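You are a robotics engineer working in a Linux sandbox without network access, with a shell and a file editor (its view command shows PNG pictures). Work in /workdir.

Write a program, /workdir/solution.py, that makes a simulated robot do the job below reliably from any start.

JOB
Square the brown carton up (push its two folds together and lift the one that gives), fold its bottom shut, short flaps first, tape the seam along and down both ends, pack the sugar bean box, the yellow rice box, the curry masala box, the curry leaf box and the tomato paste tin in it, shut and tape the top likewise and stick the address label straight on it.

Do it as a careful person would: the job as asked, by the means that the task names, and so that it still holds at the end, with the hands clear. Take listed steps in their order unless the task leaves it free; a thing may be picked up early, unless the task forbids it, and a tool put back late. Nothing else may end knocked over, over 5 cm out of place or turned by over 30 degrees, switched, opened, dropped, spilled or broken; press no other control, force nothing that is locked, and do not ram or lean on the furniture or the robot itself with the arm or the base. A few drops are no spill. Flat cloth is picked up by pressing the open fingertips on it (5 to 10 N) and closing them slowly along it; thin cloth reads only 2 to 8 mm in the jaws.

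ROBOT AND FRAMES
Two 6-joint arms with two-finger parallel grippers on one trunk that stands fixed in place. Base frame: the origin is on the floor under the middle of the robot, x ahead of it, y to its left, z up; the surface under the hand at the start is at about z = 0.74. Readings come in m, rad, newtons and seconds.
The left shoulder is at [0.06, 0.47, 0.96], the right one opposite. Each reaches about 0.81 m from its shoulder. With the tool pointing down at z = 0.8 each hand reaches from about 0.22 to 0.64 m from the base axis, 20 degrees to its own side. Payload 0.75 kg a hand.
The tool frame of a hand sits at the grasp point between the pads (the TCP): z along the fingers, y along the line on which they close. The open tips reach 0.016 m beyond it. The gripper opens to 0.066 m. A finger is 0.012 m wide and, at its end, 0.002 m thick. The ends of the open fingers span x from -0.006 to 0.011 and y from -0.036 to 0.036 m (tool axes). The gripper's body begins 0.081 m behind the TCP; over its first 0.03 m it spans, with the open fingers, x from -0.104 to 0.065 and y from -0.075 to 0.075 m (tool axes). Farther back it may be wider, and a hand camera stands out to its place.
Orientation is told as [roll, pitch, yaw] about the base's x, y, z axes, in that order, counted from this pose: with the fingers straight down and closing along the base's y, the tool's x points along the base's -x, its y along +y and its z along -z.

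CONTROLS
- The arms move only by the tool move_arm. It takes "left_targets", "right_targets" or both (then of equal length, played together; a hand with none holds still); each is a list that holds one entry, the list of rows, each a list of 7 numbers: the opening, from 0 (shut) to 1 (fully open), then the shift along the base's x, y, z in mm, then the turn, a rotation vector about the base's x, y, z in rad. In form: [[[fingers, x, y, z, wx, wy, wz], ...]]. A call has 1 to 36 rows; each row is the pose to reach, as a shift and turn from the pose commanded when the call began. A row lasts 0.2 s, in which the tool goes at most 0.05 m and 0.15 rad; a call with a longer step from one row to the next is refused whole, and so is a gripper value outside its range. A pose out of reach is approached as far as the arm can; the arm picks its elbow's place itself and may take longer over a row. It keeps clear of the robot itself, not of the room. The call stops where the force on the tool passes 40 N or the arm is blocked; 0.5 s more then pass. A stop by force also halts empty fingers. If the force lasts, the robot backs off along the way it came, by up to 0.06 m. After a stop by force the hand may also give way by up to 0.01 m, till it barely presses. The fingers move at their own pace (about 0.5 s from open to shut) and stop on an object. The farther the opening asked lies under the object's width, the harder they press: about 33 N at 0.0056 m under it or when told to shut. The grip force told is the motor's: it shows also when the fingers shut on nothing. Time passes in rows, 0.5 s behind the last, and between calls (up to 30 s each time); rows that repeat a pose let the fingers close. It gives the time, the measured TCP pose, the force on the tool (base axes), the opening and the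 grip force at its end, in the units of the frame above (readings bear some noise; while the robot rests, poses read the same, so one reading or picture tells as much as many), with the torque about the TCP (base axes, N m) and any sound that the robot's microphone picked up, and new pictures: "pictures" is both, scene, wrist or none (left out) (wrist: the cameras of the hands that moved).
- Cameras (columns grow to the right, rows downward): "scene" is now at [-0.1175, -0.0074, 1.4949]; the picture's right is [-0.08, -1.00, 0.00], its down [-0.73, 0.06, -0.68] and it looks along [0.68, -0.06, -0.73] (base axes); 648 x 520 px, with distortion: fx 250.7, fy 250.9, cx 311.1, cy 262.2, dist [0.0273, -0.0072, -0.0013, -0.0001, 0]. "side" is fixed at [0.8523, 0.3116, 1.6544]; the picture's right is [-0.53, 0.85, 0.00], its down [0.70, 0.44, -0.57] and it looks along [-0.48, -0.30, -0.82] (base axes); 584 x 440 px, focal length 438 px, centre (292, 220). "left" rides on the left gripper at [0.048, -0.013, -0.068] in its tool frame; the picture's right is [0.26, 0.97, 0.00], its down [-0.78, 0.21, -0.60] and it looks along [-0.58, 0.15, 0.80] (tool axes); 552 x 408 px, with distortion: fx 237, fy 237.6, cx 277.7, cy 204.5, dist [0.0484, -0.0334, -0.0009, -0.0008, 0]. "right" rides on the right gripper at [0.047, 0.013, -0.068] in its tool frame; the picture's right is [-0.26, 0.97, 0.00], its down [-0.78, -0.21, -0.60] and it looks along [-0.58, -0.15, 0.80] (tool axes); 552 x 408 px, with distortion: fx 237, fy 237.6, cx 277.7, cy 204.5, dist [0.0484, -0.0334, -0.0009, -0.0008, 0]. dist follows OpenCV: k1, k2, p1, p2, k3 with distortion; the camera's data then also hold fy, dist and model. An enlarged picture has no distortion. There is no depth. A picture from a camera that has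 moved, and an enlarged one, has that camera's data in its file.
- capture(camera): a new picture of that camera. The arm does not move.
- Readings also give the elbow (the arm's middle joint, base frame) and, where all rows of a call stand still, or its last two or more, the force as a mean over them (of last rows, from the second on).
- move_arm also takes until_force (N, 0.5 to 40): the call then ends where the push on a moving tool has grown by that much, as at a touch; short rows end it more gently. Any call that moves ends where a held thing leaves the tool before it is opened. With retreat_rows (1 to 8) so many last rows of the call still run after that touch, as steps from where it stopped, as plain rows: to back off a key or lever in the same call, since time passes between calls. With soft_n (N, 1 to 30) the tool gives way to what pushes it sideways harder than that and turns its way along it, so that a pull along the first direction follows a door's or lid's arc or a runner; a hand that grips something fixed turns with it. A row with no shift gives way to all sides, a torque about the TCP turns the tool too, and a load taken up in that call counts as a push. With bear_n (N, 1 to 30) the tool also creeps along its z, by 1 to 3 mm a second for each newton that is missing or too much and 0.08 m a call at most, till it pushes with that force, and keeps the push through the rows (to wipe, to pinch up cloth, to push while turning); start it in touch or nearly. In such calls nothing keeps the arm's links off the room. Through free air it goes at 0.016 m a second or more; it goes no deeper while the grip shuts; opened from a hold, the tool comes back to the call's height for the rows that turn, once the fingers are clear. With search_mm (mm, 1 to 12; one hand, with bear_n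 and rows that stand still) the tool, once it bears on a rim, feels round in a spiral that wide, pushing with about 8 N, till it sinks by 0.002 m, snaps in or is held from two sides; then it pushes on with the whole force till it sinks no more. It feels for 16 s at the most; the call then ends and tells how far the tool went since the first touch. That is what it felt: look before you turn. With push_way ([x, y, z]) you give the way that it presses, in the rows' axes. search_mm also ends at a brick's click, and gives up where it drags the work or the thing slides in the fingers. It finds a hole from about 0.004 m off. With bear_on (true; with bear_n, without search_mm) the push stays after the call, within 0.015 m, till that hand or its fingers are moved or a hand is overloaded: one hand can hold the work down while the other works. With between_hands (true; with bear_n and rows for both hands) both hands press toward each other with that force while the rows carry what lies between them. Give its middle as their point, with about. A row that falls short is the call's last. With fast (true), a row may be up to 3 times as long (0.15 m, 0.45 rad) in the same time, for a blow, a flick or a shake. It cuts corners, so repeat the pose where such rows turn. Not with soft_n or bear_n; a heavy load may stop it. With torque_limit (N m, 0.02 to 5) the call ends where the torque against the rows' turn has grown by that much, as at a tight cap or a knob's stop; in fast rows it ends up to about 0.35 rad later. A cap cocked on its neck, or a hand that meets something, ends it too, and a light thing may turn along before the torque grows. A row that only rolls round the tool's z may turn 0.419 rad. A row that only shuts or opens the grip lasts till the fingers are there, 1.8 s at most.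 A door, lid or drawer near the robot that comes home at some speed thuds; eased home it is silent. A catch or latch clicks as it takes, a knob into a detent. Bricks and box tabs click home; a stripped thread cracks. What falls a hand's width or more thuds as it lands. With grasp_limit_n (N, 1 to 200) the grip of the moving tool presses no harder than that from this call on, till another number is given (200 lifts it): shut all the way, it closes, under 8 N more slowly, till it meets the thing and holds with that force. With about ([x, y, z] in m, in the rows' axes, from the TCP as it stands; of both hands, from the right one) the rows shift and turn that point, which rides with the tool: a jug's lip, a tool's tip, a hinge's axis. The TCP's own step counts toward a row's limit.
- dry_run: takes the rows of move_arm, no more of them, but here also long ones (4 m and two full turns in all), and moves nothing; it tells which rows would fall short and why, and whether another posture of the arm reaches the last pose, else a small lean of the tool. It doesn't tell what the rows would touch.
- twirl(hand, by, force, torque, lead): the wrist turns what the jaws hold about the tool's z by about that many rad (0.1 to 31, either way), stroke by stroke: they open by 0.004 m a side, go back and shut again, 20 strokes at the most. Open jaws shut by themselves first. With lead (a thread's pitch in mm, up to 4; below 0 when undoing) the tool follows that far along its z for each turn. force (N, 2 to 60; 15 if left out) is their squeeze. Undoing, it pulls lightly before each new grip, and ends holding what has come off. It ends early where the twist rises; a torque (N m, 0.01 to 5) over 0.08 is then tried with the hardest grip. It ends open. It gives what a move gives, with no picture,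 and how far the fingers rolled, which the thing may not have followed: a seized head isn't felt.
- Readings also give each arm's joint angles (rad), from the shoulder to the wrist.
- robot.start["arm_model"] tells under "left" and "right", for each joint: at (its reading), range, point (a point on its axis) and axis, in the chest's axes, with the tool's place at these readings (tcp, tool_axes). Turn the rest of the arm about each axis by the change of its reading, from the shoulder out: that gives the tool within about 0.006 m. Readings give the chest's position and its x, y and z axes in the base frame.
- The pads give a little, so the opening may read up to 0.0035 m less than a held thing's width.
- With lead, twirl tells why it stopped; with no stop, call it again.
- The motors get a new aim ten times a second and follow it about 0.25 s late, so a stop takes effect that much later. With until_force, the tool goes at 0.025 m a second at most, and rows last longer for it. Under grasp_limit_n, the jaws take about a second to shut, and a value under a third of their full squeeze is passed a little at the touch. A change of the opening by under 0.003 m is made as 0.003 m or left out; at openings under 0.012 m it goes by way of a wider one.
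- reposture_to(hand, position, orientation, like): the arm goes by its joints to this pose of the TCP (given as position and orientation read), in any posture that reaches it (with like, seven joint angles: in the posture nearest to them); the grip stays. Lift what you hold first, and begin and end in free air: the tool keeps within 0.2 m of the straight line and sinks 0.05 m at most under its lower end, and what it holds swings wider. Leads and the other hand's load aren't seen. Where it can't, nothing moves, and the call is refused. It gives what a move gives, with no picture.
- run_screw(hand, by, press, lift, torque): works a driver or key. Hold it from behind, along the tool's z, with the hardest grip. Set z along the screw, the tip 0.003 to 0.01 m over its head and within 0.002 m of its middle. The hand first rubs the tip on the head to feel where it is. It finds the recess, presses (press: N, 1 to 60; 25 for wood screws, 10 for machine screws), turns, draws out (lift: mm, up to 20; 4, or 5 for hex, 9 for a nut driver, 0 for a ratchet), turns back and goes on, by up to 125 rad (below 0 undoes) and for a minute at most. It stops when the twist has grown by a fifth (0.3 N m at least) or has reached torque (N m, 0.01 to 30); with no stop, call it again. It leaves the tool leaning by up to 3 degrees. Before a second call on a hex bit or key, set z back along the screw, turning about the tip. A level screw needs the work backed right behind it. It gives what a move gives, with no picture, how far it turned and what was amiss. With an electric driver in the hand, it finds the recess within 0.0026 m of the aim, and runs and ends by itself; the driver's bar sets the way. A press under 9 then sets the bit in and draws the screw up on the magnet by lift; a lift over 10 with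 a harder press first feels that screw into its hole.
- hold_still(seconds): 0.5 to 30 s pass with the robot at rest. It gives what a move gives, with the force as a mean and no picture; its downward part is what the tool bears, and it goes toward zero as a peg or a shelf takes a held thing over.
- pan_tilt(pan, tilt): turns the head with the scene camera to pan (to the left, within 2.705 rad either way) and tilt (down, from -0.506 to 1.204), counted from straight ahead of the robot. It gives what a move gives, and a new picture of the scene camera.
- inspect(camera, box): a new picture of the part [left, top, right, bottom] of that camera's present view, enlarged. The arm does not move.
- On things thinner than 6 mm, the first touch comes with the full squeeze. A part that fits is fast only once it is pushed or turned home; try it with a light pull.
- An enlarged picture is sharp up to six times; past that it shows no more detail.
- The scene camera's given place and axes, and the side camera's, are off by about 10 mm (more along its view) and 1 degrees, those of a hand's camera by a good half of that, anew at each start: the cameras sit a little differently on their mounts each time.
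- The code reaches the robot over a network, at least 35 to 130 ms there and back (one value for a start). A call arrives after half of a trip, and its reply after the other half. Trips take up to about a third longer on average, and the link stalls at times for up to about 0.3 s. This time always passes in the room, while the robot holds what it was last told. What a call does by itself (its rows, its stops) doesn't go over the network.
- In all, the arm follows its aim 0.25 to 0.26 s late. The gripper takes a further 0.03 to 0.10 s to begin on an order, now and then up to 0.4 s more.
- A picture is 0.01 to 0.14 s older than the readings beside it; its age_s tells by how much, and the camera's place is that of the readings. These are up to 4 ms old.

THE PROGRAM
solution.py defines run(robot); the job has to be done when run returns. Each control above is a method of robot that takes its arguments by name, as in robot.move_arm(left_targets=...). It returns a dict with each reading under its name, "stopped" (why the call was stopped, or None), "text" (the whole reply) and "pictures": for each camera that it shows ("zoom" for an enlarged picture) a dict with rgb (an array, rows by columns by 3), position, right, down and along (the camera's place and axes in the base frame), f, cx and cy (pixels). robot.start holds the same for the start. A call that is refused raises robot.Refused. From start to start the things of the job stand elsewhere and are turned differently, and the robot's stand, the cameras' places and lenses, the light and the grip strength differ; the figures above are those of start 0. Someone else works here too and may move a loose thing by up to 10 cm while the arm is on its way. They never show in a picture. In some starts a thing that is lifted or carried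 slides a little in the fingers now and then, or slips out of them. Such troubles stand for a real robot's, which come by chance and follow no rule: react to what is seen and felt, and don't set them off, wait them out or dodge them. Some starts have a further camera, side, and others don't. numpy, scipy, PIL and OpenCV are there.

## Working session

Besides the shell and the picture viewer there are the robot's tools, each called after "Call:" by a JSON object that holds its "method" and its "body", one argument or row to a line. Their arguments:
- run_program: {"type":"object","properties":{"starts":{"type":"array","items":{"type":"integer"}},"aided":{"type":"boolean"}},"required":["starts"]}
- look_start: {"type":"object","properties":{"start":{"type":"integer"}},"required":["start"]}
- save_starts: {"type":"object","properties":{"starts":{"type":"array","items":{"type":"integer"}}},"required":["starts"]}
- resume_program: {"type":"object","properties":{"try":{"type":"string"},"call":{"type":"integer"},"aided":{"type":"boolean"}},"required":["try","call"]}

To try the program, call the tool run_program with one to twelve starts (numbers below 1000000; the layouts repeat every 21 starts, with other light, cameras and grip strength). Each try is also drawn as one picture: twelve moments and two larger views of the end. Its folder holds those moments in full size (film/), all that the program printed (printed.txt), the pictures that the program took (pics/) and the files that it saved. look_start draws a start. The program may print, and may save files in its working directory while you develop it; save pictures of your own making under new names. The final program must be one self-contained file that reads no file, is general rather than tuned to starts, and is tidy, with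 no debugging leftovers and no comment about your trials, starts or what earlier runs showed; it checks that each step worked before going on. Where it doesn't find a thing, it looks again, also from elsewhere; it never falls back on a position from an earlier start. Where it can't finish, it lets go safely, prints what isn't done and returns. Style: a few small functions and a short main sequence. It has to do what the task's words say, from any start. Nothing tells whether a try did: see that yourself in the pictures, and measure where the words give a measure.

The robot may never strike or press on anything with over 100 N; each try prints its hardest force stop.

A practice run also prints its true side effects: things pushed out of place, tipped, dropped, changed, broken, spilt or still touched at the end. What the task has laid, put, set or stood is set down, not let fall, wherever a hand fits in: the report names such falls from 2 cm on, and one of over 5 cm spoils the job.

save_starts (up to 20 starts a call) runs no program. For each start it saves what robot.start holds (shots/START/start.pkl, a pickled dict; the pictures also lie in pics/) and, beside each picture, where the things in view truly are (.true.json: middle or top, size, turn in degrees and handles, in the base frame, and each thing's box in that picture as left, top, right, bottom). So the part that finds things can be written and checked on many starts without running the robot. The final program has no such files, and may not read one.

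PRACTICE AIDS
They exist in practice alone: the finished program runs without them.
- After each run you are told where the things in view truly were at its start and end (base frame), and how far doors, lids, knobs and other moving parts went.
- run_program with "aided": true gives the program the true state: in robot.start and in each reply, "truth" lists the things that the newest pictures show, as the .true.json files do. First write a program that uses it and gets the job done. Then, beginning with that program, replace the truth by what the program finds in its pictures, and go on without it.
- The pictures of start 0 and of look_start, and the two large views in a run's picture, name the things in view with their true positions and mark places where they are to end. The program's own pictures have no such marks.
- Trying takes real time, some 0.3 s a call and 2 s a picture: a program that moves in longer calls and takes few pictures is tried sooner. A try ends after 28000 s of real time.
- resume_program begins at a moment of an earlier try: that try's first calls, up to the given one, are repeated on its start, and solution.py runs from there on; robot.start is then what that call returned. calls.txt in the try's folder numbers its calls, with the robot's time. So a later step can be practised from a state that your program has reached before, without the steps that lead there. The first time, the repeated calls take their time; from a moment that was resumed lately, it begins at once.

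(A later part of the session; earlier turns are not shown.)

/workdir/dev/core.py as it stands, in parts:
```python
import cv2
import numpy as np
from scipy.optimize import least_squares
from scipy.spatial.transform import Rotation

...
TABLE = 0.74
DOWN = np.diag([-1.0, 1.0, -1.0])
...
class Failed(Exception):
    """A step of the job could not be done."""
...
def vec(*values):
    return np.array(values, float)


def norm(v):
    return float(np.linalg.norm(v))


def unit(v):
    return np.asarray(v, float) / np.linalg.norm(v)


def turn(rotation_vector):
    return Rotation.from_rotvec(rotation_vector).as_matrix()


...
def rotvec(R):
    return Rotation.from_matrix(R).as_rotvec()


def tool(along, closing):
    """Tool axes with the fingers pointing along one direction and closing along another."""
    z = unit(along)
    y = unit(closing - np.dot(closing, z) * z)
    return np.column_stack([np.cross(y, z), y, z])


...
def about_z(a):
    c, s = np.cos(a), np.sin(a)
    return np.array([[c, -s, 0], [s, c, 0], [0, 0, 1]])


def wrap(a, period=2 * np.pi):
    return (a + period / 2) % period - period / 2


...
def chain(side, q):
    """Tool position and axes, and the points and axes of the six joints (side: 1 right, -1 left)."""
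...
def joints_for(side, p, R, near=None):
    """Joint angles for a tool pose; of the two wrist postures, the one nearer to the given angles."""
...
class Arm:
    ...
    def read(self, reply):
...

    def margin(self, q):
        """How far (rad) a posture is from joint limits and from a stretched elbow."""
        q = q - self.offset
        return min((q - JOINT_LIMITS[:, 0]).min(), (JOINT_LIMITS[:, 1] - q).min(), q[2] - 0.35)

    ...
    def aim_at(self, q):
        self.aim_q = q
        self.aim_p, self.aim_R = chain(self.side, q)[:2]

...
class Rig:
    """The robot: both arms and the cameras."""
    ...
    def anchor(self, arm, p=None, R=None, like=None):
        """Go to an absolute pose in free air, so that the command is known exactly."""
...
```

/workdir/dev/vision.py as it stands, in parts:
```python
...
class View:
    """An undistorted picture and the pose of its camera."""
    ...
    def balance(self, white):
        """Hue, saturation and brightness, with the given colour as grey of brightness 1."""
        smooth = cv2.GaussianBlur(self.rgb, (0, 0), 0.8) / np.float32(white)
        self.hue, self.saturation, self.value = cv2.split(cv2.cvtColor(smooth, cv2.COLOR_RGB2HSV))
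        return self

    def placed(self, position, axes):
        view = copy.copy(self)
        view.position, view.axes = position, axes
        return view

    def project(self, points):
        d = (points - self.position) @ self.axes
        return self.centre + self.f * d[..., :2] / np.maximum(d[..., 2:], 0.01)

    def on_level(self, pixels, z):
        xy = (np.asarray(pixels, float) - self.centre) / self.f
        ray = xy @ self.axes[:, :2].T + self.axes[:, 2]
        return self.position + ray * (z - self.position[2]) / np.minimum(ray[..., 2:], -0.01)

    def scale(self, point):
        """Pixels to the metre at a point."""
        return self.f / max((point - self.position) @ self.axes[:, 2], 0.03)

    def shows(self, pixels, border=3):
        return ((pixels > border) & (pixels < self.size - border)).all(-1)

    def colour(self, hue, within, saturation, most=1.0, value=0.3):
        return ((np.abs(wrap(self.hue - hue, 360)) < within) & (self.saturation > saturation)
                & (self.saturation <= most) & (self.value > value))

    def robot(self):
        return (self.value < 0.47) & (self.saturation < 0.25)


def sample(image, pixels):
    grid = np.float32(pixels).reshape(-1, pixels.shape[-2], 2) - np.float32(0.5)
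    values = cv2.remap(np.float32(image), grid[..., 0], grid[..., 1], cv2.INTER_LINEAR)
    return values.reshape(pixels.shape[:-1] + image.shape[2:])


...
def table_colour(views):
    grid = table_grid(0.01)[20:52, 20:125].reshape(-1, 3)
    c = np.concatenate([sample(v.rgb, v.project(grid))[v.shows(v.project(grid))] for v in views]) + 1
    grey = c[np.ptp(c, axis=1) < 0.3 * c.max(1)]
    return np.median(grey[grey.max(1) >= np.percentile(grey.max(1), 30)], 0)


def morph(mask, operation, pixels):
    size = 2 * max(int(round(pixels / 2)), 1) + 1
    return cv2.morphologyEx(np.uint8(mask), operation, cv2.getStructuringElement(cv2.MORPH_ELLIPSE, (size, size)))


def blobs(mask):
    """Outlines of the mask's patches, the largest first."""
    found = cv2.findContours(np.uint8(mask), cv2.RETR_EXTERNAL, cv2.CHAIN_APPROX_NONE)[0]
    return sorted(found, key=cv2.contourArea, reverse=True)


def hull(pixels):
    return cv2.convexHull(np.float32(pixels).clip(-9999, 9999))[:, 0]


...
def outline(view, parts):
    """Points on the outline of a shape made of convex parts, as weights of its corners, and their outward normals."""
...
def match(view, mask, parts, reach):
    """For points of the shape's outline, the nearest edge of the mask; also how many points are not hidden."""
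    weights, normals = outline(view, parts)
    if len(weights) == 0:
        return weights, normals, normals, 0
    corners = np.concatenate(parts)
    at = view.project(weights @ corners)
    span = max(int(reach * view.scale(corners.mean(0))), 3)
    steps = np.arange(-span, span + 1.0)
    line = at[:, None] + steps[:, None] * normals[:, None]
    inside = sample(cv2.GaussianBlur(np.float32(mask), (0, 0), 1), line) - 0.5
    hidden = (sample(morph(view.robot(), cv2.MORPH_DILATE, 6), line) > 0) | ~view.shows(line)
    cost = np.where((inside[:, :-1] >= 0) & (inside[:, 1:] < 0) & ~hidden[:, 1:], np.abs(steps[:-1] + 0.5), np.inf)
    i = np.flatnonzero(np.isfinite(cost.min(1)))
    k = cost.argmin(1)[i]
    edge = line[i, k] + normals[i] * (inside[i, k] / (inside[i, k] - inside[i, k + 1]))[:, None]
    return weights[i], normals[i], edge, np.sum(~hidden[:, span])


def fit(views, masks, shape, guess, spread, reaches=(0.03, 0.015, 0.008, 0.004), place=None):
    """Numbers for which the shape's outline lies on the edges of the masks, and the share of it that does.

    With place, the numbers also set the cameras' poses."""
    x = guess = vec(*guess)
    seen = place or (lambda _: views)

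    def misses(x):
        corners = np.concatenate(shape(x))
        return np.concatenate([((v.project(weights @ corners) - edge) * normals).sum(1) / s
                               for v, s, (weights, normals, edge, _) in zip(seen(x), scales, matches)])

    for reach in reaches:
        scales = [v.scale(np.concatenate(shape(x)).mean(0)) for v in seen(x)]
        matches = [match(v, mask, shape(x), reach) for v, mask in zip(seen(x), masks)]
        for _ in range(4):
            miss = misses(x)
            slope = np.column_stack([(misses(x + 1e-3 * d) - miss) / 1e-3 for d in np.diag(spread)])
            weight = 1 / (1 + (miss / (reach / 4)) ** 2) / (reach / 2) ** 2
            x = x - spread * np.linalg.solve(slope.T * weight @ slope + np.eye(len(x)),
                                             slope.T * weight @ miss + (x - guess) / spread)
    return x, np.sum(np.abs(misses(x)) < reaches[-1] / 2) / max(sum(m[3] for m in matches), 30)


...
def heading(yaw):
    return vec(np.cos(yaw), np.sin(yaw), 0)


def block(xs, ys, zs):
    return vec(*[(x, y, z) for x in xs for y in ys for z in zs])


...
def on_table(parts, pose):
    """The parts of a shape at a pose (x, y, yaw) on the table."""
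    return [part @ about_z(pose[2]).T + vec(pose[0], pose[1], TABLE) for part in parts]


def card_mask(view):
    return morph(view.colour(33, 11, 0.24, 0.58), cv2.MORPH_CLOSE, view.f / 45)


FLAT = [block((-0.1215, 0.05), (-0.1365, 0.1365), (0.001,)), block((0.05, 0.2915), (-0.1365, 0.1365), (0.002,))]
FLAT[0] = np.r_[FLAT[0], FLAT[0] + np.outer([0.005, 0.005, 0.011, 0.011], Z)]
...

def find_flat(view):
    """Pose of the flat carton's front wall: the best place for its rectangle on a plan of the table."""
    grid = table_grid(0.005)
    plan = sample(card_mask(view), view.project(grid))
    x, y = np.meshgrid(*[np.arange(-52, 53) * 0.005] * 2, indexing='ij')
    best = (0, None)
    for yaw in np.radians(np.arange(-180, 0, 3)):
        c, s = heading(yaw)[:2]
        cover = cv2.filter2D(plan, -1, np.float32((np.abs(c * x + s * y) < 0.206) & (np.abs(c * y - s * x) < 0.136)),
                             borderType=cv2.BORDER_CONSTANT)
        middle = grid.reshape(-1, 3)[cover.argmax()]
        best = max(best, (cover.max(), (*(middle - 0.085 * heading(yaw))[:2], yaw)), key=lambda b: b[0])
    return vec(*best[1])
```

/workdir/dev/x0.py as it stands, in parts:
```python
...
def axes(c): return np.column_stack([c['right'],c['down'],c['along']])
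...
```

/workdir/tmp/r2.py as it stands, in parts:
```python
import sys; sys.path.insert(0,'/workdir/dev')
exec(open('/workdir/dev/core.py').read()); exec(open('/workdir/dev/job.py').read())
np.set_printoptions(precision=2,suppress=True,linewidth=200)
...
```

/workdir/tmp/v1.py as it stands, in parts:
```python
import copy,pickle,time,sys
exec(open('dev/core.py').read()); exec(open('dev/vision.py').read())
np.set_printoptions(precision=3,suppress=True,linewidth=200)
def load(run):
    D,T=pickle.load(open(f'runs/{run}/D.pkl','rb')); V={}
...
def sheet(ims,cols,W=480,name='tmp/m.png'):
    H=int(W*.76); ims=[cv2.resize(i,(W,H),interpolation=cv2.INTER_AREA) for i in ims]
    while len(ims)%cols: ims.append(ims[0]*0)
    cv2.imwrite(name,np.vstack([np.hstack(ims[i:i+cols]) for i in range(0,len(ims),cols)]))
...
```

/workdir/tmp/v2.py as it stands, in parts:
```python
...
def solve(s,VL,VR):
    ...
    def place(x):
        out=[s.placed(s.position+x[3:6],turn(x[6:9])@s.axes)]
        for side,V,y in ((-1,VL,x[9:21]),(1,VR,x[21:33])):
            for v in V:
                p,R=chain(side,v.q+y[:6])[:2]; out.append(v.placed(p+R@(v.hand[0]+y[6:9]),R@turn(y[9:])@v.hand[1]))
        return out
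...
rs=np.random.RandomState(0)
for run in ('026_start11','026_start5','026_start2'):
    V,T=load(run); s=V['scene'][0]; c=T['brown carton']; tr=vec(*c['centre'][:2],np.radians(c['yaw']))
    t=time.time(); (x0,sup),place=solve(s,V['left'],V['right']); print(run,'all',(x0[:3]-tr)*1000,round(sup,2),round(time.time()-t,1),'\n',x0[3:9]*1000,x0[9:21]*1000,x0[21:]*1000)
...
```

```bash
cd /workdir && python3 - <<'E'
s=open('dev/vision.py').read()
a=s.index("    steps = np.arange(-span, span + 1.0)"); b=s.index("def fit(")
s=s[:a]+'''    steps = np.arange(-span, span + 1.0)
    line = at[:, None] + steps[:, None] * normals[:, None]
    inside = sample(mask, line) > 0.5
    hidden = (sample(morph(view.robot(), cv2.MORPH_DILATE, 6), line) > 0) | ~view.shows(line)
    cost = np.where(inside[:, :-1] & ~inside[:, 1:] & ~hidden[:, 1:], np.abs(steps[:-1] + 0.5), np.inf)
    i = np.flatnonzero(np.isfinite(cost.min(1)))
    if len(i) == 0:
        return weights[i], normals[i], normals[i], np.sum(~hidden[:, span])
    edge = line[i, cost.argmin(1)[i]]
    near = np.arange(-2.5, 4)
    change = (np.diff(sample(view.rgb, edge[:, None] + near[:, None] * normals[i, None]), axis=1) ** 2).sum(2) + 1
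    edge = edge + normals[i] * (change @ (near[:-1] + 0.5) / change.sum(1))[:, None]
    return weights[i], normals[i], edge, np.sum(~hidden[:, span])


'''+s[b:]
open('dev/vision.py','w').write(s)
E
cat > tmp/v3.py <<'E'
exec(open('tmp/v2.py').read().split("rs=np")[0])
for run in ('026_start11','026_start5','026_start2'):
    V,T=load(run); s=V['scene'][0]; c=T['brown carton']; tr=vec(*c['centre'][:2],np.radians(c['yaw']))
    (x0,sup),place=solve(s,V['left'],V['right']); print(run,'all',(x0[:3]-tr)*1000,round(sup,2),'\n',x0[3:9]*1000,x0[9:21]*1000,x0[21:]*1000)
    P=on_table(FLAT,x0); rows=[]
    for v in place(x0)[1:]:
        w,n,e,_=match(v,card_mask(v),P,.005); Q=w@np.concatenate(P); L=w@np.concatenate(FLAT)
        rows+=[(*l,-((v.project(q)-ee)@nn)/v.scale(q)*1000,(l[2]>.003)) for l,q,ee,nn in zip(L,Q,e,n)]
    rows=np.array(rows)
    for name,sel in (('L',rows[:,0]<-.1214),('R',rows[:,0]>.2914),('botL',(rows[:,1]<-.136)&(rows[:,0]<.05)),('botR',(rows[:,1]<-.136)&(rows[:,0]>.05)),('topL',(rows[:,1]>.136)&(rows[:,0]<.05)),('topR',(rows[:,1]>.136)&(rows[:,0]>.05))):
        print('  ',name,[(int((sel&(rows[:,4]==k)).sum()),np.percentile(rows[sel&(rows[:,4]==k),3],[20,50,80]).round(1).tolist()) for k in (0,1) if (sel&(rows[:,4]==k)).any()])
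    print({k.replace('brown carton ',''):(((vec(*t['centre'])-vec(*c['centre']))@about_z(tr[2])).round(3).tolist(),t['size']) for k,t in T.items() if 'carton' in k and 'size' in t}) if run[-2:]=='11' else 0
E
python3 tmp/v3.py
```

```text
026_start11 all [ 2.692 -0.561 -5.277] 0.57 
 [ -9.256  -3.962  27.167  21.018 -13.56   -8.221] [-38.897 -10.238  11.115  97.935 -10.737  28.085   5.951   3.331  -6.628  -2.697  -1.204  -1.395] [ 10.118   3.362  -7.159 -56.669  13.832  -4.283  -8.267   0.59    3.557   5.338  12.188   0.176]
   L [(77, [-2.0, -1.0, 2.2]), (1234, [-1.9, -0.4, 1.5])]
   R [(47, [-3.5, -0.8, 0.3]), (1317, [-2.7, -0.9, 0.6])]
   botL [(115, [-1.8, -0.9, 0.1]), (870, [-1.9, -0.9, -0.1])]
   botR [(169, [-1.3, -0.4, 0.3]), (1200, [0.5, 1.2, 2.0])]
   topL [(28, [0.2, 0.9, 1.1]), (1067, [-1.8, -1.1, 0.0])]
   topR [(20, [1.0, 1.5, 1.8]), (1329, [0.4, 1.2, 2.3])]
{'brown carton': ([0.0, 0.0, 0.0], [0.24, 0.101, 0.004])}
026_start5 all [-3.383  4.436  4.331] 0.53 
 [-19.665  -4.291  18.138  18.227  -4.402  20.167] [-18.479  -2.697  10.631  10.42   33.067  -2.182   1.394   3.623  -4.35    5.052  -2.151  -0.763] [ 17.301   1.341  -8.07  -12.584  -2.503  51.798  -2.237   8.327   1.006   8.103   8.571   0.201]
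   L [(26, [-4.3, -0.2, 0.2]), (1141, [-2.2, -0.5, 1.2])]
   R [(26, [-3.0, -3.0, -2.6]), (1246, [-2.5, -0.8, 0.6])]
   botL [(176, [-0.9, 0.2, 1.3]), (785, [-2.2, -1.1, -0.2])]
   botR [(249, [-1.8, -1.1, 1.6]), (1205, [0.4, 1.2, 2.2])]
   topL [(28, [1.7, 1.9, 2.2]), (992, [-1.9, -0.7, 0.0])]
   topR [(7, [0.2, 0.4, 0.4]), (1319, [0.3, 1.2, 2.3])]
026_start2 all [1.537 2.913 8.139] 0.54 
 [19.165  2.818  1.968 16.5   -2.22  17.338] [-26.826   4.414 -12.388  50.008  36.04   11.478   6.25   -2.097  -8.053 -14.728   4.068  -0.786] [  9.726  -1.877  -3.022 -22.789 -13.869  -0.359   1.373   4.374  -3.253   1.784  -7.925  -1.141]
   L [(54, [-3.1, -0.3, 0.4]), (1174, [-2.2, -0.6, 1.3])]
   R [(33, [-2.9, -2.1, -1.9]), (1358, [-2.5, -0.6, 0.8])]
   botL [(142, [-1.7, -0.4, 0.3]), (901, [-1.9, -1.0, -0.1])]
   botR [(153, [-1.6, 0.2, 1.7]), (1145, [0.3, 1.1, 1.9])]
   topL [(123, [-0.9, -0.1, 1.3]), (917, [-1.6, -0.8, -0.0])]
   topR [(114, [-1.3, -0.2, 1.5]), (1230, [0.5, 1.3, 2.9])]
```

```bash
cd /workdir && cat > tmp/v4.py <<'E'
exec(open('tmp/v1.py').read().split("if __name__")[0])
def flat(k):
    gl,gr,yl,ys,xl,xr,z0,z1,z2,gm=k
    def slab(x0,x1,y,za,zb): return vec(*[(x,s*y,z-t) for x,z in((x0,za),(x1,zb)) for s in(1,-1) for t in(0,.0035)])
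    return [slab(-.12+gl,.12-gm,yl,.0035,.0035),slab(.12+gm,.29-gr,ys,.0035,z2-.0035),slab(-.12+gl,.05-gm,ys,z0,z1),slab(.05+gm,.29-gr,yl,z1,z2),
      np.r_[slab(xl,.05,.05,z0,z1),slab(xl,.05,.05,.0035,.0035)],np.r_[slab(.05,xr,.05,z1,z2),slab(.05,xr,.05,.0035,z2-.0035)]]
k0=vec(.002,.002,.1375,.1335,-.1215,.2915,.0075,.013,.012,.002)
def solve(s,VL,VR,tr,free):
    views=[s]+VL+VR
    def place(x):
        out=[s.placed(s.position+x[3:6],turn(x[6:9])@s.axes)]
        for side,V,y in ((-1,VL,x[9:21]),(1,VR,x[21:33])):
            for v in V:
                p,R=chain(side,v.q+y[:6])[:2]; out.append(v.placed(p+R@(v.hand[0]+y[6:9]),R@turn(y[9:])@v.hand[1]))
        return out
    sp=np.r_[.03,.03,.1,[.012]*3,[.02]*3,([.04]*6+[.005]*3+[.008]*3)*2,[.002*free+1e-6]*10]
    return fit(views,[card_mask(v) for v in views],lambda x:on_table(flat(x[33:]),x),np.r_[find_flat(s),np.zeros(30),k0],sp,(.08,.05,.03,.015,.008,.004,.003,.003),place),place
for run in ('026_start11','026_start5','026_start2'):
    V,T=load(run); s=V['scene'][0]; c=T['brown carton']; tr=vec(*c['centre'][:2],np.radians(c['yaw']))
    (x0,sup),place=solve(s,V['left'],V['right'],tr,1); print(run,'all',(x0[:3]-tr)*1000,round(sup,2),'\n',x0[3:9]*1000,x0[9:21]*1000,x0[21:33]*1000,'\n',x0[33:]*1000)
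E
python3 tmp/v4.py
```

```text
026_start11 all [-0.191 -3.191 -3.394] 0.8 
 [ -6.585   0.146  10.946  11.754 -18.171  -5.102] [-32.713  -1.811   5.273  98.537 -11.134  32.233   4.753   4.676  -4.685   3.188  -1.92   -1.499] [ 13.291  13.636  -8.22  -57.86   13.805  -6.518  -5.885  -0.75    1.636   1.304   8.147   0.163] 
 [   0.981    2.543  136.75   133.93  -121.994  290.099    4.713   11.3     11.879   -1.843]
026_start5 all [-4.947  2.29   6.185] 0.77 
 [-6.473 -0.096  6.546  9.676 -0.017 23.248] [-13.949   3.987   6.392  11.825  32.598   9.037   0.785   0.184  -0.761   1.431  -4.14   -0.707] [ 18.613   9.822 -11.344 -14.845  -2.071  42.219  -1.473   2.771   0.638  -1.569   4.776  -0.203] 
 [   1.966    3.765  136.273  133.564 -120.95   289.072    4.127   11.269   13.09    -2.264]
026_start2 all [ 0.341  0.133 12.346] 0.76 
 [ 18.962  -0.562 -20.617  12.432 -13.903  24.303] [-23.857   9.58  -16.451  50.831  34.768  14.187   4.235  -1.663  -4.709 -11.835   4.04   -1.989] [ 11.513   8.225  -5.902 -25.512 -13.22   -8.879   3.275   2.004  -2.82   -1.248 -13.426   0.721] 
 [   1.563    2.983  136.484  133.664 -121.437  289.333    5.067   11.608   11.837   -0.826]
```

```bash
cd /workdir && python3 - <<'E'
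s=open('dev/vision.py').read()
a=s.index("FLAT = [block"); b=s.index("def find_flat")
s=s[:a]+'''FLAT = [block((-0.1185, 0.121), (-0.1365, 0.1365), (0, 0.0035)), block((0.049, 0.287), (-0.1365, 0.1365), (0.008, 0.0118)),
        block((0.12, 0.287), (-0.1337, 0.1337), (0, 0.008)), block((-0.1215, 0.2895), (-0.05, 0.05), (0, 0.0045)),
        np.r_[block((-0.1185,), (-0.1337, 0.1337), (0.0045,)), block((0.051,), (-0.1337, 0.1337), (0.003, 0.0114))],
        block((0.05, 0.2895), (-0.05, 0.05), (0.004, 0.012))]


'''+s[b:]
open('dev/vision.py','w').write(s)
E
cat > tmp/v5.py <<'E'
exec(open('tmp/v2.py').read().split("rs=np")[0])
ims=[]
for run in ('026_start11','026_start2'):
    V,T=load(run); s=V['scene'][0]; (x0,sup),place=solve(s,V['left'],V['right']); W=place(x0)[1:]; print(sup)
    for n in ('sugar bean box','yellow rice box','curry masala box','curry leaf box','tomato paste tin','address label','red tape gun'):
        if n not in T: ims+=[np.zeros((10,10,3),np.uint8)]; continue
        c=vec(*T[n]['centre']); best=None; h=.13 if 'gun' in n else .075
        if run[-2:]=='11': print(T[n])
        for v in W:
            p=v.project(c); r=int(h*v.scale(c))
            if v.shows(p,r*.6) and (c-v.position)@v.axes[:,2]>.1:
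                x,y=p.astype(int); hid=v.robot()[max(y-r//2,0):y+r//2,max(x-r//2,0):x+r//2].mean()
                sc=(r*(1-hid)**3*(unit(c-v.position)@v.axes[:,2])**3)
                if best is None or sc>best[0]: best=(sc,v,p,r)
        if best is None: ims+=[np.zeros((10,10,3),np.uint8)]; continue
        _,v,p,r=best; ims.append(cv2.getRectSubPix(np.clip(v.rgb*1.2,0,255).astype(np.uint8)[...,::-1].copy(),(int(2.6*r),2*r),tuple(p)))
sheet(ims,5,300)
E
python3 tmp/v5.py
```

```text
0.7892865607963973
{'name': 'sugar bean box', 'centre': [0.261, 0.299, 0.761], 'size': [0.11, 0.056, 0.042], 'yaw': -174.0, 'tilt': 0, 'foot_top_z': [0.74, 0.782]}
{'name': 'yellow rice box', 'centre': [0.339, 0.416, 0.761], 'size': [0.11, 0.056, 0.042], 'yaw': -121.0, 'tilt': 0, 'foot_top_z': [0.74, 0.782]}
{'name': 'curry masala box', 'centre': [0.463, 0.358, 0.755], 'size': [0.085, 0.05, 0.03], 'yaw': 91.0, 'tilt': 0, 'foot_top_z': [0.74, 0.77]}
{'name': 'curry leaf box', 'centre': [0.564, 0.127, 0.754], 'size': [0.08, 0.046, 0.028], 'yaw': -107.0, 'tilt': 0, 'foot_top_z': [0.74, 0.768]}
{'name': 'tomato paste tin', 'centre': [0.271, -0.285, 0.759], 'size': [0.054, 0.054, 0.038], 'yaw': -90.0, 'tilt': 0, 'foot_top_z': [0.74, 0.778]}
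{'name': 'address label', 'centre': [0.591, 0.3, 0.815], 'size': [0.076, 0.114, 0.0], 'yaw': -90.0, 'tilt': 0, 'foot_top_z': [0.814, 0.816]}
{'name': 'red tape gun', 'centre': [0.42, -0.331, 0.769], 'size': [0.307, 0.125, 0.058], 'yaw': 10.0, 'tilt': 0, 'foot_top_z': [0.74, 0.798], 'handles': [[0.331, -0.364, 0.769]]}
0.7398919753086419
```

View /workdir/tmp/m.png

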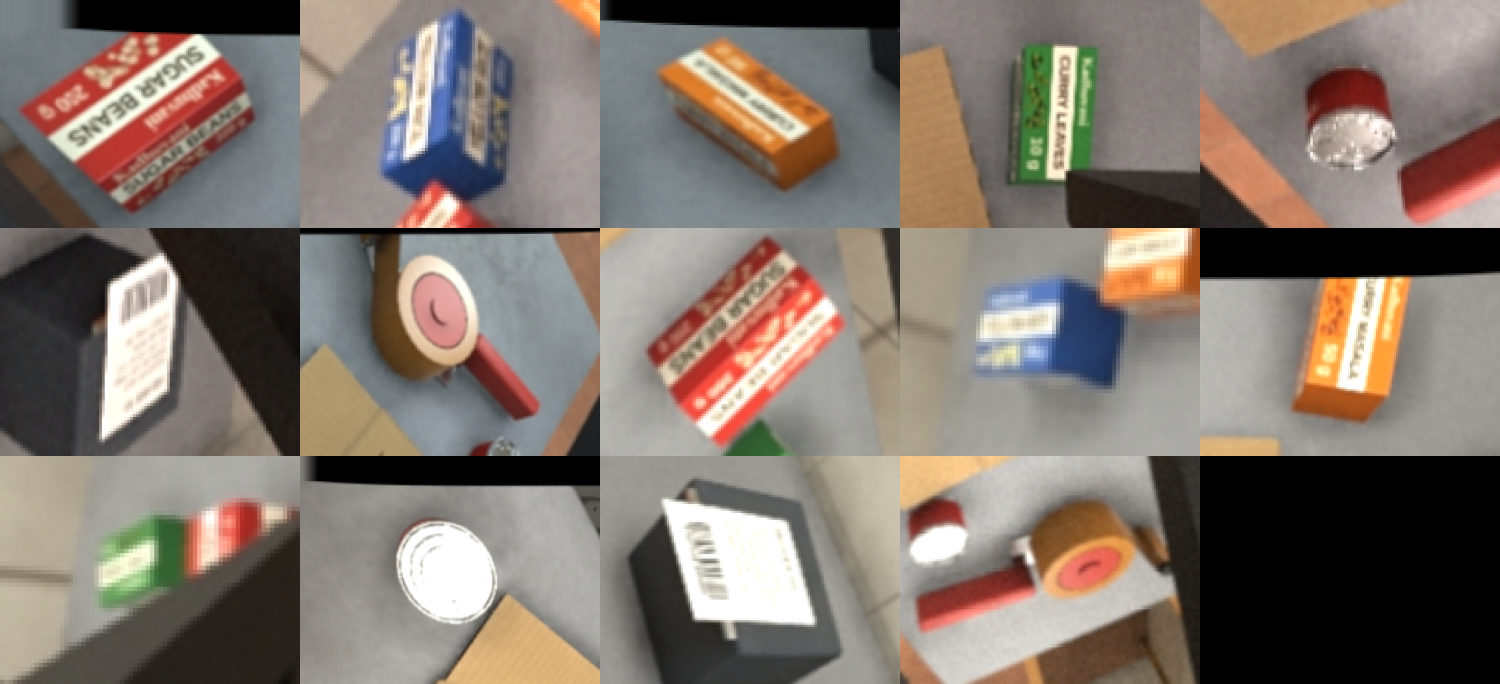

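```bash
cd /workdir && cat >> dev/vision.py <<'E'


class Thing:
    """A loose thing, known by its size and main colour."""

    def __init__(self, name, size, colour, bridge=0.026):
        self.name, self.size, self.colour, self.bridge = name, vec(*size), colour, bridge
        self.round = size[0] == size[1]

    def shape(self, pose, view, floor=0.0):
        """The coloured part: a whole box, or the side of a tin that faces the camera."""
        length, width, height = self.size
        levels = (floor, floor + height)
        if not self.round:
            return on_table([block((-length / 2, length / 2), (-width / 2, width / 2), levels)], pose)
        to = view.position[:2] - pose[:2]
        half = np.arccos(min(width / 2 / norm(to), 0.9))
        side = vec(*[width / 2 * heading(a) + z * Z for a in np.linspace(-half, half, 11) for z in levels])
        return on_table([side], (*pose[:2], np.arctan2(to[1], to[0])))

    def find(self, view, near=None, within=0.15, floor=0.0):
        """Pose (x, y, yaw) of the patch of its colour that is most like it, or None."""
        level = TABLE + floor + self.size[2] / 2
        scale = view.scale(vec(*(SPOT if near is None else near)[:2], level))
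        mask = morph(morph(view.colour(*self.colour, value=0.2), cv2.MORPH_OPEN, 1), cv2.MORPH_CLOSE, self.bridge * scale)
        best = (0.55, None, None)
        for blob in blobs(mask)[:12]:
            ring = hull(blob + 0.5)
            middle = view.on_level((ring.min(0) + ring.max(0)) / 2, level)
            if not 0.1 < middle[0] < 0.75 or abs(middle[1]) > 0.75 or near is not None and norm(middle[:2] - near[:2]) > within:
                continue
            for yaw in np.radians(np.arange(0, 10 if self.round else 180, 10)):
                pose = vec(*middle[:2], yaw)
                model = hull(view.project(self.shape(pose, view, floor)[0]))
                shift = (ring.min(0) + ring.max(0) - model.min(0) - model.max(0)) / 2
                common = cv2.intersectConvexConvex(ring, model + shift)[0]
                score = common / (cv2.contourArea(ring) + cv2.contourArea(model) - common)
                if score > best[0]:
                    pose[:2] = view.on_level(view.project(middle) + shift, level)[:2]
                    best = (score, pose, ring)
        if best[1] is None:
            return None
        mask = cv2.fillConvexPoly(np.zeros_like(mask), np.int32(best[2]), 1)
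        pose, support = fit([view], [mask], lambda x: self.shape(x, view, floor), best[1], vec(0.02, 0.02, 0.3),
                            (0.012, 0.008, 0.005))
        self.dbg = best[0], support, mask
        return pose if support > 0.5 else None


RED = (0, 11, 0.45)
SUGAR = Thing('sugar bean box', (0.11, 0.056, 0.042), RED)
RICE = Thing('yellow rice box', (0.11, 0.056, 0.042), (218, 25, 0.4))
MASALA = Thing('curry masala box', (0.085, 0.05, 0.03), (24, 11, 0.62))
LEAF = Thing('curry leaf box', (0.08, 0.046, 0.028), (122, 30, 0.35))
TIN = Thing('tomato paste tin', (0.054, 0.054, 0.038), RED, bridge=0)
GOODS = (SUGAR, RICE, MASALA, LEAF, TIN)
SPOT = vec(0.385, -0.04, TABLE)
E
cat > dev/eyes.py <<'E'


# ---------------------------------------------------------------- looking

class Eyes:
    """The cameras, with their true places as far as they are known."""

    def __init__(self, rig):
        self.rig = rig
        self.whole = View(rig.robot.start['pictures']['scene'])
        self.white = {'scene': table_colour([self.whole])}
        self.fix = {name: np.zeros(6) for name in ('scene', 'left', 'right')}
        self.mount = {}
        for arm in rig.arms:
            view = View(rig.robot.start['pictures'][arm.name])
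            self.mount[arm.name] = (arm.read_R.T @ (view.position - arm.read_p), arm.read_R.T @ view.axes)

    def on_head(self, view, fix):
        return view.placed(view.position + fix[:3], turn(fix[3:]) @ view.axes)

    def on_hand(self, view, name, p, R, fix):
        position, axes = self.mount[name]
        return view.placed(p + R @ (position + fix[:3]), R @ turn(fix[3:]) @ axes)

    def scene(self, at=SPOT, half=0.3):
        """The scene camera's view, enlarged to so many metres either side of a point."""
        whole = self.on_head(self.whole, self.fix['scene'])
        middle, reach = whole.project(at), half * whole.scale(at) * whole.size / whole.size[0]
        box = np.r_[np.maximum(middle - reach, 0), np.minimum(middle + reach, whole.size)]
        view = View(self.rig.call('inspect', camera='scene', box=[int(b) for b in box])['pictures']['zoom'])
        return self.on_head(view, self.fix['scene']).balance(self.white['scene'])

    def hand(self, arm):
        view = View(self.rig.call('capture', camera=arm.name)['pictures'][arm.name])
        view = self.on_hand(view, arm.name, arm.p, arm.R, self.fix[arm.name])
        return view.balance(self.white[arm.name]) if arm.name in self.white else view

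    def aimed(self, arm, target, along, distance, up):
        """The tool pose at which the hand's camera looks at a point."""
        position, axes = self.mount[arm.name]
        R = tool(along, -up) @ axes.T
        return target - distance * unit(along) - R @ position, R


def park(rig, *arms):
    for arm in arms or rig.arms:
        p = vec(0.33, -0.42 * arm.side, 1.05)
        rig.anchor(arm, p, DOWN, joints_for(arm.side, p, DOWN))


def survey(rig, eyes, arm, middle, dice, count=12):
    """Pictures of the flat carton from varied postures of one arm, each with its joint readings."""
    postures = []
    for _ in range(20000):
        along = heading(dice.uniform(0, 2 * np.pi)) * dice.uniform(0, 1.3) - Z
        p, R = eyes.aimed(arm, middle + vec(*dice.uniform(-0.05, 0.05, 2), 0), along, dice.uniform(0.27, 0.38), dice.randn(3))
        q = joints_for(arm.side, p, R)
        if len(postures) >= count / 2:
            q = wrap(q * [1, 1, 1, 1, -1, 1] + [0, 0, 0, np.pi, 0, np.pi])
        if arm.margin(q) > 0.15 and all(0.15 < at[0] < 0.52 and at[1] * arm.side < 0.15 and at[2] > 0.95
                                        for at in (p, p - 0.2 * R[:, 2])):
            postures.append(q)
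        if len(postures) == count:
            break
    shots = []
    while postures:
        q = postures.pop(int(np.argmin([norm(q - arm.q) for q in postures])))
        try:
            rig.anchor(arm, *chain(arm.side, q)[:2], q)
        except rig.robot.Refused:
            continue
        shots.append((eyes.hand(arm), arm, arm.q - arm.offset))
    park(rig, arm)
    white = eyes.white.setdefault(arm.name, table_colour([view for view, _, _ in shots]))
    return [(view.balance(white), arm, q) for view, arm, q in shots]


def locate_flat(eyes):
    view = eyes.scene(half=0.5)
    guess = find_flat(view)
    view = eyes.scene(on_table([0.085 * X], guess)[0], 0.3)
    return fit([view], [card_mask(view)], lambda x: on_table(FLAT, x), guess, vec(0.03, 0.03, 0.1))[0], view


def calibrate(rig, eyes):
    """Find the joints' and cameras' true zero from views of the flat carton."""
    dice = np.random.RandomState(0)
    for _ in range(3):
        pose, scene = locate_flat(eyes)
        shots = [shot for arm in rig.arms for shot in survey(rig, eyes, arm, on_table([0.085 * X], pose)[0], dice)]
        if norm((locate_flat(eyes)[0] - pose) * [1, 1, 0.2]) > 0.003:
            continue

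        def place(x):
            fix = dict(zip(rig.arms, x[9:].reshape(2, 12)))
            return [eyes.on_head(scene, x[3:9])] + [
                eyes.on_hand(view, arm.name, *chain(arm.side, q + fix[arm][:6])[:2], fix[arm][6:]) for view, arm, q in shots]

        views = [scene] + [view for view, _, _ in shots]
        spread = np.r_[0.03, 0.03, 0.1, [0.012] * 3, [0.02] * 3, ([0.04] * 6 + [0.005] * 3 + [0.008] * 3) * 2]
        x, support = fit(views, [card_mask(v) for v in views], lambda x: on_table(FLAT, x), np.r_[pose, np.zeros(30)],
                         spread, (0.08, 0.05, 0.03, 0.015, 0.008, 0.004, 0.003), place)
        log('calibration', support, len(shots), x[:3], '\n', x[3:9] * 1000, x[9:21] * 1000, x[21:] * 1000)
        if support > 0.5:
            eyes.fix['scene'] = x[3:9]
            for arm, fix in zip(rig.arms, x[9:].reshape(2, 12)):
                arm.rezero(fix[:6])
                eyes.fix[arm.name] = fix[6:]
            return
    raise Failed('the flat carton was not seen well enough')
E
python3 - <<'E'
s=open('/workdir/dev/core.py').read()
s=s.replace("import cv2\n","import copy\n\nimport cv2\n",1).replace("from scipy.optimize import least_squares\n","")
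s=s.replace('''    def margin(self, q):''','''    def rezero(self, offset):
        change, self.offset = offset - self.offset, offset
        self.q = self.q + change
        self.p, self.R = chain(self.side, self.q)[:2]
        self.aim_at(self.aim_q + change)

    def margin(self, q):''',1)
open('/workdir/dev/core.py','w').write(s)
E
cat > dev/dbg.py <<'E'
# ---- development helpers
import pickle, os
from scipy.optimize import least_squares
np.set_printoptions(precision=4, suppress=True, linewidth=200)
_log=open('log.txt','w',buffering=1)
def log(*a): print(*a,file=_log)
class DRig(Rig):
    def __init__(s,robot,ck=None):
        s.T={}; s.n=0; s.k={}; s.eyes=None
        Rig.__init__(s,robot)
        if ck:
            d=pickle.load(open('/workdir/runs/'+ck+'.pkl','rb')); e=d.pop('eyes',None); d.pop('cams',None)
            s.left.__dict__.update(d.pop('left')); s.right.__dict__.update(d.pop('right')); s.__dict__.update(d)
            if e:
                s.eyes=Eyes.__new__(Eyes); s.eyes.__dict__.update(e); s.eyes.rig=s; v=View.__new__(View); v.__dict__.update(e['whole']); s.eyes.whole=v
        else: s.eyes=Eyes(s)
    def note(s,r):
        s.last=r; s.t=r.get('t',getattr(s,'t',0))
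        for t in r.get('truth') or []: s.T[t['name'].replace('brown carton ','')]=t
        if r.get('stopped'): log(f'[{s.n}]  STOP',r['stopped'][:130])
        extra=[l for l in r['text'].split('\n') if not l.startswith(('left_','right_','t:','chest','head','left joints','right joints','stop')) and 'times; it' not in l and l and l!='taken']
        if extra: log(f'[{s.n}]  text:',str(extra)[:200])
        return Rig.note(s,r)
    def call(s,name,**kw):
        s.n+=1; return Rig.call(s,name,**kw)
    def show(s,tag='',*hs):
        for h in hs or s.arms:
            log(f'[{s.n}] {tag} {h.name[0]} p{np.round(h.p,3)} dp{np.round((h.p-h.aim_p)*1000).astype(int)} dR{np.round(np.degrees(rotvec(h.R@h.aim_R.T)),1)} f{np.round(h.force).astype(int)} w{h.width} q{np.round(h.q,1)}')
    def snap(s,cam='scene'): return s.call('capture',camera=cam)
    def zoom(s,p,half): return s.eyes.scene(p,half)
    def ang(s,tag=''):
        sh=lambda n:''.join(w[0] if w!='back' else 'k' for w in n.split()[2:])
        log(f'[{s.n}]',tag,' '.join(sorted(f"{sh(t['name'])}={t['now']:.0f}" for t in s.last.get('truth',[]) if 'now' in t)),*[(t['centre'],t['yaw'],t['tilt']) for t in s.last.get('truth',[]) if t['name']=='brown carton'])
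    def thing(s,name):
        t=[t for t in s.last.get('truth',[]) if name in t['name']]
        log(f'[{s.n}]',name,[[a.get(k) for k in ('centre','yaw','tilt')] for a in t])
    def save(s):
        d=dict(s.__dict__); d.pop('robot'); d.pop('last'); d.pop('arms'); d['left']=s.left.__dict__; d['right']=s.right.__dict__
        if s.eyes: e=d['eyes']=dict(s.eyes.__dict__); e.pop('rig'); e['whole']={k:v for k,v in s.eyes.whole.__dict__.items() if k!='rgb'}
        pickle.dump(d,open(f'ck{s.n}.pkl','wb')); log('checkpoint',s.n)
    def keep(s,view,tag,**kw):
        d={k:v for k,v in view.__dict__.items() if k not in('hue','saturation','value')}; d['rgb']=np.uint8(d['rgb'].round())
        pickle.dump(dict(view=d,white=s.eyes.white,truth=s.last.get('truth'),**kw),open(f'v{s.n:03d}_{tag}.pkl','wb'))
def draw(v,name,parts=None,mask=None):
    im=np.clip(v.rgb*1.2,0,255).astype(np.uint8)[...,::-1].copy()
    if mask is not None: cv2.drawContours(im,cv2.findContours(np.uint8(mask),cv2.RETR_LIST,cv2.CHAIN_APPROX_NONE)[0],-1,(0,255,0),1)
    if parts is not None:
        for p in v.project(outline(v,parts)[0]@np.concatenate(parts)): cv2.circle(im,tuple(int(a) for a in p),1,(255,0,255),-1)
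    cv2.imwrite(name+'.png',im)
E
cat > b.sh <<'E'
#!/bin/bash
cd /workdir; cat dev/core.py dev/vision.py dev/eyes.py dev/dbg.py "$@" > solution.py && python3 -m py_compile solution.py
E
cat > dev/f1.py <<'E'
def run(robot):
    g=DRig(robot); eyes=g.eyes; park(g); calibrate(g,eyes); g.save()
    pose,v=locate_flat(eyes); c=g.T['brown carton']; log('flat',(pose-vec(*c['centre'][:2],np.radians(c['yaw'])))*1000)
    v=eyes.scene(SPOT+vec(0,.05,0),.62); g.keep(v,'all',T=g.T)
    for t in GOODS:
        x=t.find(v); tr=g.T.get(t.name)
        if x is None: log(t.name,'none'); continue
        z=eyes.scene(vec(*x[:2],.76),.13); y=t.find(z,x); tr=g.T.get(t.name); g.keep(z,t.name.split()[1],T=tr)
        e=lambda x:None if x is None or tr is None else np.r_[(x[:2]-tr['centre'][:2])*1000,wrap(np.degrees(x[2])-tr['yaw'],180)].round(1)
        log(t.name,e(x),e(y),np.round(t.dbg[:2],2))
    z=eyes.scene(vec(.38,-.35,.76),.27); g.keep(z,'gun',T=g.T.get('red tape gun'))
    t=g.T.get('address label')
    if t: z=eyes.scene(vec(*t['centre']),.13); g.keep(z,'label',T=t)
E
./b.sh dev/f1.py
cat > l.sh <<'E'
#!/bin/bash
# l.sh [width] [count]
for d in $(ls -d /workdir/runs/* | tail -${2:-1}); do echo $(basename $d) $(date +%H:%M); cut -c1-${1:-170} $d/log.txt; done
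E
ls runs | tail -3
```

```text
044_start11
045_start11
046_start11
```

Call:
{"method": "run_program", "body": {
  "starts": [0,3,7],
  "aided": true
}}

```text
start 0: the program ran to its end; ended at 63 s after 64 calls; force stops 0; side effects: none; picture: runs/047_start0/film.png
truly, at the start (base frame, m): brown carton middle [0.35, -0.03, 0.742], turned -81.0 degrees; sugar bean box middle [0.329, 0.158, 0.761], turned 20.0 degrees; brown carton inside top [0.306, -0.037, 0.828], turned -81.0 degrees; yellow rice box middle [0.282, 0.334, 0.761], turned -127.0 degrees; curry masala box middle [0.521, 0.071, 0.755], turned 15.0 degrees; curry leaf box middle [0.45, 0.199, 0.754], turned -3.0 degrees; tomato paste tin middle [0.252, -0.398, 0.759], turned -117.0 degrees; address label middle [0.581, 0.265, 0.815], turned -123.0 degrees; brown carton left wall middle [0.344, 0.005, 0.749], turned to 2.0 degrees (shut 90.0, open 0.0); brown carton front bottom flap middle [0.257, -0.045, 0.742], turned to 0.0 degrees (shut 90.0, open 0.0); brown carton left bottom flap middle [0.255, -0.01, 0.749], turned to 0.0 degrees (shut 90.0, open 0.0); brown carton back wall middle [0.378, -0.197, 0.752], turned to 178.0 degrees (shut 90.0, open 0.0); brown carton left top flap middle [0.433, 0.02, 0.749], turned to 0.0 degrees (shut 90.0, open 0.0); brown carton front top flap middle [0.442, -0.014, 0.742], turned to 0.0 degrees (shut 90.0, open 0.0); brown carton back bottom flap middle [0.285, -0.213, 0.752], turned to 0.0 degrees (shut 90.0, open 0.0); brown carton back top flap middle [0.47, -0.182, 0.752], turned to 0.0 degrees (shut 90.0, open 0.0)
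truly, at the end (base frame, m): sugar bean box middle [0.329, 0.158, 0.761], turned 20.0 degrees; brown carton inside top [0.306, -0.037, 0.828], turned -81.0 degrees; yellow rice box middle [0.282, 0.334, 0.761], turned -127.0 degrees; curry masala box middle [0.521, 0.071, 0.755], turned 15.0 degrees; curry leaf box middle [0.45, 0.199, 0.754], turned -3.0 degrees; tomato paste tin middle [0.252, -0.398, 0.759], turned -117.0 degrees; address label middle [0.581, 0.265, 0.815], turned -123.0 degrees; red tape gun middle [0.436, -0.388, 0.769], turned 19.0 degrees; brown carton right bottom flap middle [0.295, -0.247, 0.745], turned to -0.0 degrees (shut 90.0, open 0.0); brown carton back bottom flap middle [0.285, -0.213, 0.752], turned to 0.0 degrees (shut 90.0, open 0.0); brown carton back wall middle [0.378, -0.197, 0.752], turned to 178.0 degrees (shut 90.0, open 0.0); brown carton back top flap middle [0.47, -0.182, 0.752], turned to 0.0 degrees (shut 90.0, open 0.0); label feeder middle [0.603, 0.251, 0.777], turned -123.0 degrees
truly, parts that move: brown carton left wall turns from 90 (shut) to 0 (open) degrees: 2 at the start, 2 to 2 on the way, 2 at the end; brown carton front bottom flap turns from 90 (shut) to 0 (open) degrees: 0 at the start, 0 to 0 on the way, 0 at the end; brown carton left bottom flap turns from 90 (shut) to 0 (open) degrees: 0 at the start, 0 to 0 on the way, 0 at the end; brown carton back wall turns from 90 (shut) to 0 (open) degrees: 178 at the start, 178 to 178 on the way, 178 at the end; brown carton left top flap turns from 90 (shut) to 0 (open) degrees: 0 at the start, 0 to 0 on the way, 0 at the end; brown carton front top flap turns from 90 (shut) to 0 (open) degrees: 0 at the start, 0 to 0 on the way, 0 at the end; brown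 carton back bottom flap turns from 90 (shut) to 0 (open) degrees: 0 at the start, 0 to 0 on the way, 0 at the end; brown carton back top flap turns from 90 (shut) to 0 (open) degrees: 0 at the start, 0 to 0 on the way, 0 at the end

start 3: the program ran to its end; ended at 72 s after 65 calls; force stops 0; side effects: none; picture: runs/047_start3/film.png
truly, at the start (base frame, m): brown carton middle [0.309, 0.06, 0.742], turned -85.0 degrees; sugar bean box middle [0.284, 0.253, 0.761], turned 0.0 degrees; brown carton inside top [0.264, 0.055, 0.828], turned -85.0 degrees; yellow rice box middle [0.277, 0.369, 0.761], turned 44.0 degrees; curry masala box middle [0.401, 0.408, 0.755], turned 135.0 degrees; curry leaf box middle [0.447, 0.259, 0.754], turned 104.0 degrees; tomato paste tin middle [0.264, -0.303, 0.759], turned -68.0 degrees; address label middle [0.615, 0.319, 0.815], turned -59.0 degrees; brown carton front top flap middle [0.402, 0.068, 0.742], turned to 0.0 degrees (shut 90.0, open 0.0); brown carton left wall middle [0.305, 0.094, 0.749], turned to 2.0 degrees (shut 90.0, open 0.0); brown carton left top flap middle [0.395, 0.103, 0.749], turned to 0.0 degrees (shut 90.0, open 0.0); brown carton back wall middle [0.324, -0.11, 0.752], turned to 178.0 degrees (shut 90.0, open 0.0); brown carton back top flap middle [0.418, -0.101, 0.752], turned to 0.0 degrees (shut 90.0, open 0.0); brown carton front bottom flap middle [0.215, 0.051, 0.742], turned to 0.0 degrees (shut 90.0, open 0.0); brown carton left bottom flap middle [0.216, 0.086, 0.749], turned to 0.0 degrees (shut 90.0, open 0.0); brown carton back bottom flap middle [0.231, -0.118, 0.752], turned to 0.0 degrees (shut 90.0, open 0.0)
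truly, at the end (base frame, m): brown carton middle [0.309, 0.06, 0.742], turned -85.0 degrees; sugar bean box middle [0.284, 0.253, 0.761], turned 0.0 degrees; brown carton inside top [0.264, 0.055, 0.828], turned -85.0 degrees; yellow rice box middle [0.277, 0.369, 0.761], turned 44.0 degrees; curry masala box middle [0.401, 0.408, 0.755], turned 135.0 degrees; curry leaf box middle [0.447, 0.259, 0.754], turned 104.0 degrees; tomato paste tin middle [0.264, -0.303, 0.759], turned -68.0 degrees; address label middle [0.615, 0.319, 0.815], turned -59.0 degrees; red tape gun middle [0.494, -0.325, 0.769], turned 12.0 degrees; brown carton right wall middle [0.327, -0.145, 0.745], turned to 2.0 degrees (shut 90.0, open 0.0); brown carton right bottom flap middle [0.238, -0.153, 0.745], turned to -0.0 degrees (shut 90.0, open 0.0); label feeder middle [0.637, 0.332, 0.777], turned -59.0 degrees; brown carton right top flap middle [0.417, -0.136, 0.745], turned to -0.0 degrees (shut 90.0, open 0.0); brown carton back wall middle [0.324, -0.11, 0.752], turned to 178.0 degrees (shut 90.0, open 0.0); brown carton back bottom flap middle [0.231, -0.118, 0.752], turned to 0.0 degrees (shut 90.0, open 0.0); brown carton left top flap middle [0.395, 0.103, 0.749], turned to 0.0 degrees (shut 90.0, open 0.0)
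truly, parts that move: brown carton front top flap turns from 90 (shut) to 0 (open) degrees: 0 at the start, 0 to 0 on the way, 0 at the end; brown carton left wall turns from 90 (shut) to 0 (open) degrees: 2 at the start, 2 to 2 on the way, 2 at the end; brown carton left top flap turns from 90 (shut) to 0 (open) degrees: 0 at the start, 0 to 0 on the way, 0 at the end; brown carton back wall turns from 90 (shut) to 0 (open) degrees: 178 at the start, 178 to 178 on the way, 178 at the end; brown carton back top flap turns from 90 (shut) to 0 (open) degrees: 0 at the start, 0 to 0 on the way, 0 at the end; brown carton front bottom flap turns from 90 (shut) to 0 (open) degrees: 0 at the start, 0 to 0 on the way, 0 at the end; brown carton left bottom flap turns from 90 (shut) to 0 (open) degrees: 0 at the start, 0 to 0 on the way, 0 at the end; brown carton back bottom flap turns from 90 (shut) to 0 (open) degrees: 0 at the start, 0 to 0 on the way, 0 at the end

start 7: the program ran to its end; ended at 65 s after 64 calls; force stops 0; side effects: none; picture: runs/047_start7/film.png
truly, at the start (base frame, m): brown carton middle [0.361, 0.025, 0.742], turned -100.0 degrees; sugar bean box middle [0.283, 0.276, 0.761], turned 15.0 degrees; brown carton inside top [0.317, 0.033, 0.828], turned -100.0 degrees; yellow rice box middle [0.401, 0.445, 0.761], turned -36.0 degrees; curry masala box middle [0.582, 0.083, 0.755], turned 99.0 degrees; curry leaf box middle [0.467, 0.272, 0.754], turned -73.0 degrees; tomato paste tin middle [0.269, -0.307, 0.759], turned -114.0 degrees; address label middle [0.589, 0.342, 0.815], turned -94.0 degrees; brown carton left wall middle [0.368, 0.06, 0.749], turned to 2.0 degrees (shut 90.0, open 0.0); brown carton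 front bottom flap middle [0.269, 0.042, 0.742], turned to 0.0 degrees (shut 90.0, open 0.0); brown carton left bottom flap middle [0.279, 0.076, 0.749], turned to 0.0 degrees (shut 90.0, open 0.0); brown carton left top flap middle [0.456, 0.044, 0.749], turned to 0.0 degrees (shut 90.0, open 0.0); brown carton front top flap middle [0.454, 0.008, 0.742], turned to 0.0 degrees (shut 90.0, open 0.0); brown carton back wall middle [0.331, -0.142, 0.752], turned to 178.0 degrees (shut 90.0, open 0.0); brown carton back bottom flap middle [0.239, -0.125, 0.752], turned to 0.0 degrees (shut 90.0, open 0.0); brown carton back top flap middle [0.423, -0.159, 0.752], turned to 0.0 degrees (shut 90.0, open 0.0)
truly, at the end (base frame, m): brown carton middle [0.361, 0.025, 0.742], turned -100.0 degrees; sugar bean box middle [0.283, 0.276, 0.761], turned 15.0 degrees; brown carton inside top [0.317, 0.033, 0.828], turned -100.0 degrees; yellow rice box middle [0.401, 0.445, 0.761], turned -36.0 degrees; curry masala box middle [0.582, 0.083, 0.755], turned 99.0 degrees; curry leaf box middle [0.467, 0.272, 0.754], turned -73.0 degrees; tomato paste tin middle [0.269, -0.307, 0.759], turned -114.0 degrees; address label middle [0.589, 0.342, 0.815], turned -94.0 degrees; red tape gun middle [0.495, -0.341, 0.769], turned 13.0 degrees; brown carton right top flap middle [0.413, -0.193, 0.745], turned to -0.0 degrees (shut 90.0, open 0.0); brown carton right wall middle [0.325, -0.177, 0.745], turned to 2.0 degrees (shut 90.0, open 0.0); label feeder middle [0.615, 0.34, 0.777], turned -94.0 degrees; brown carton back top flap middle [0.423, -0.159, 0.752], turned to 0.0 degrees (shut 90.0, open 0.0); brown carton back wall middle [0.331, -0.142, 0.752], turned to 178.0 degrees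 (shut 90.0, open 0.0); brown carton right bottom flap middle [0.236, -0.16, 0.745], turned to -0.0 degrees (shut 90.0, open 0.0); brown carton back bottom flap middle [0.239, -0.125, 0.752], turned to 0.0 degrees (shut 90.0, open 0.0)
truly, parts that move: brown carton left wall turns from 90 (shut) to 0 (open) degrees: 2 at the start, 2 to 2 on the way, 2 at the end; brown carton front bottom flap turns from 90 (shut) to 0 (open) degrees: 0 at the start, 0 to 0 on the way, 0 at the end; brown carton left bottom flap turns from 90 (shut) to 0 (open) degrees: 0 at the start, 0 to 0 on the way, 0 at the end; brown carton left top flap turns from 90 (shut) to 0 (open) degrees: 0 at the start, 0 to 0 on the way, 0 at the end; brown carton front top flap turns from 90 (shut) to 0 (open) degrees: 0 at the start, 0 to 0 on the way, 0 at the end; brown carton back wall turns from 90 (shut) to 0 (open) degrees: 178 at the start, 178 to 178 on the way, 178 at the end; brown carton back bottom flap turns from 90 (shut) to 0 (open) degrees: 0 at the start, 0 to 0 on the way, 0 at the end; brown carton back top flap turns from 90 (shut) to 0 (open) degrees: 0 at the start, 0 to 0 on the way, 0 at the end
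```

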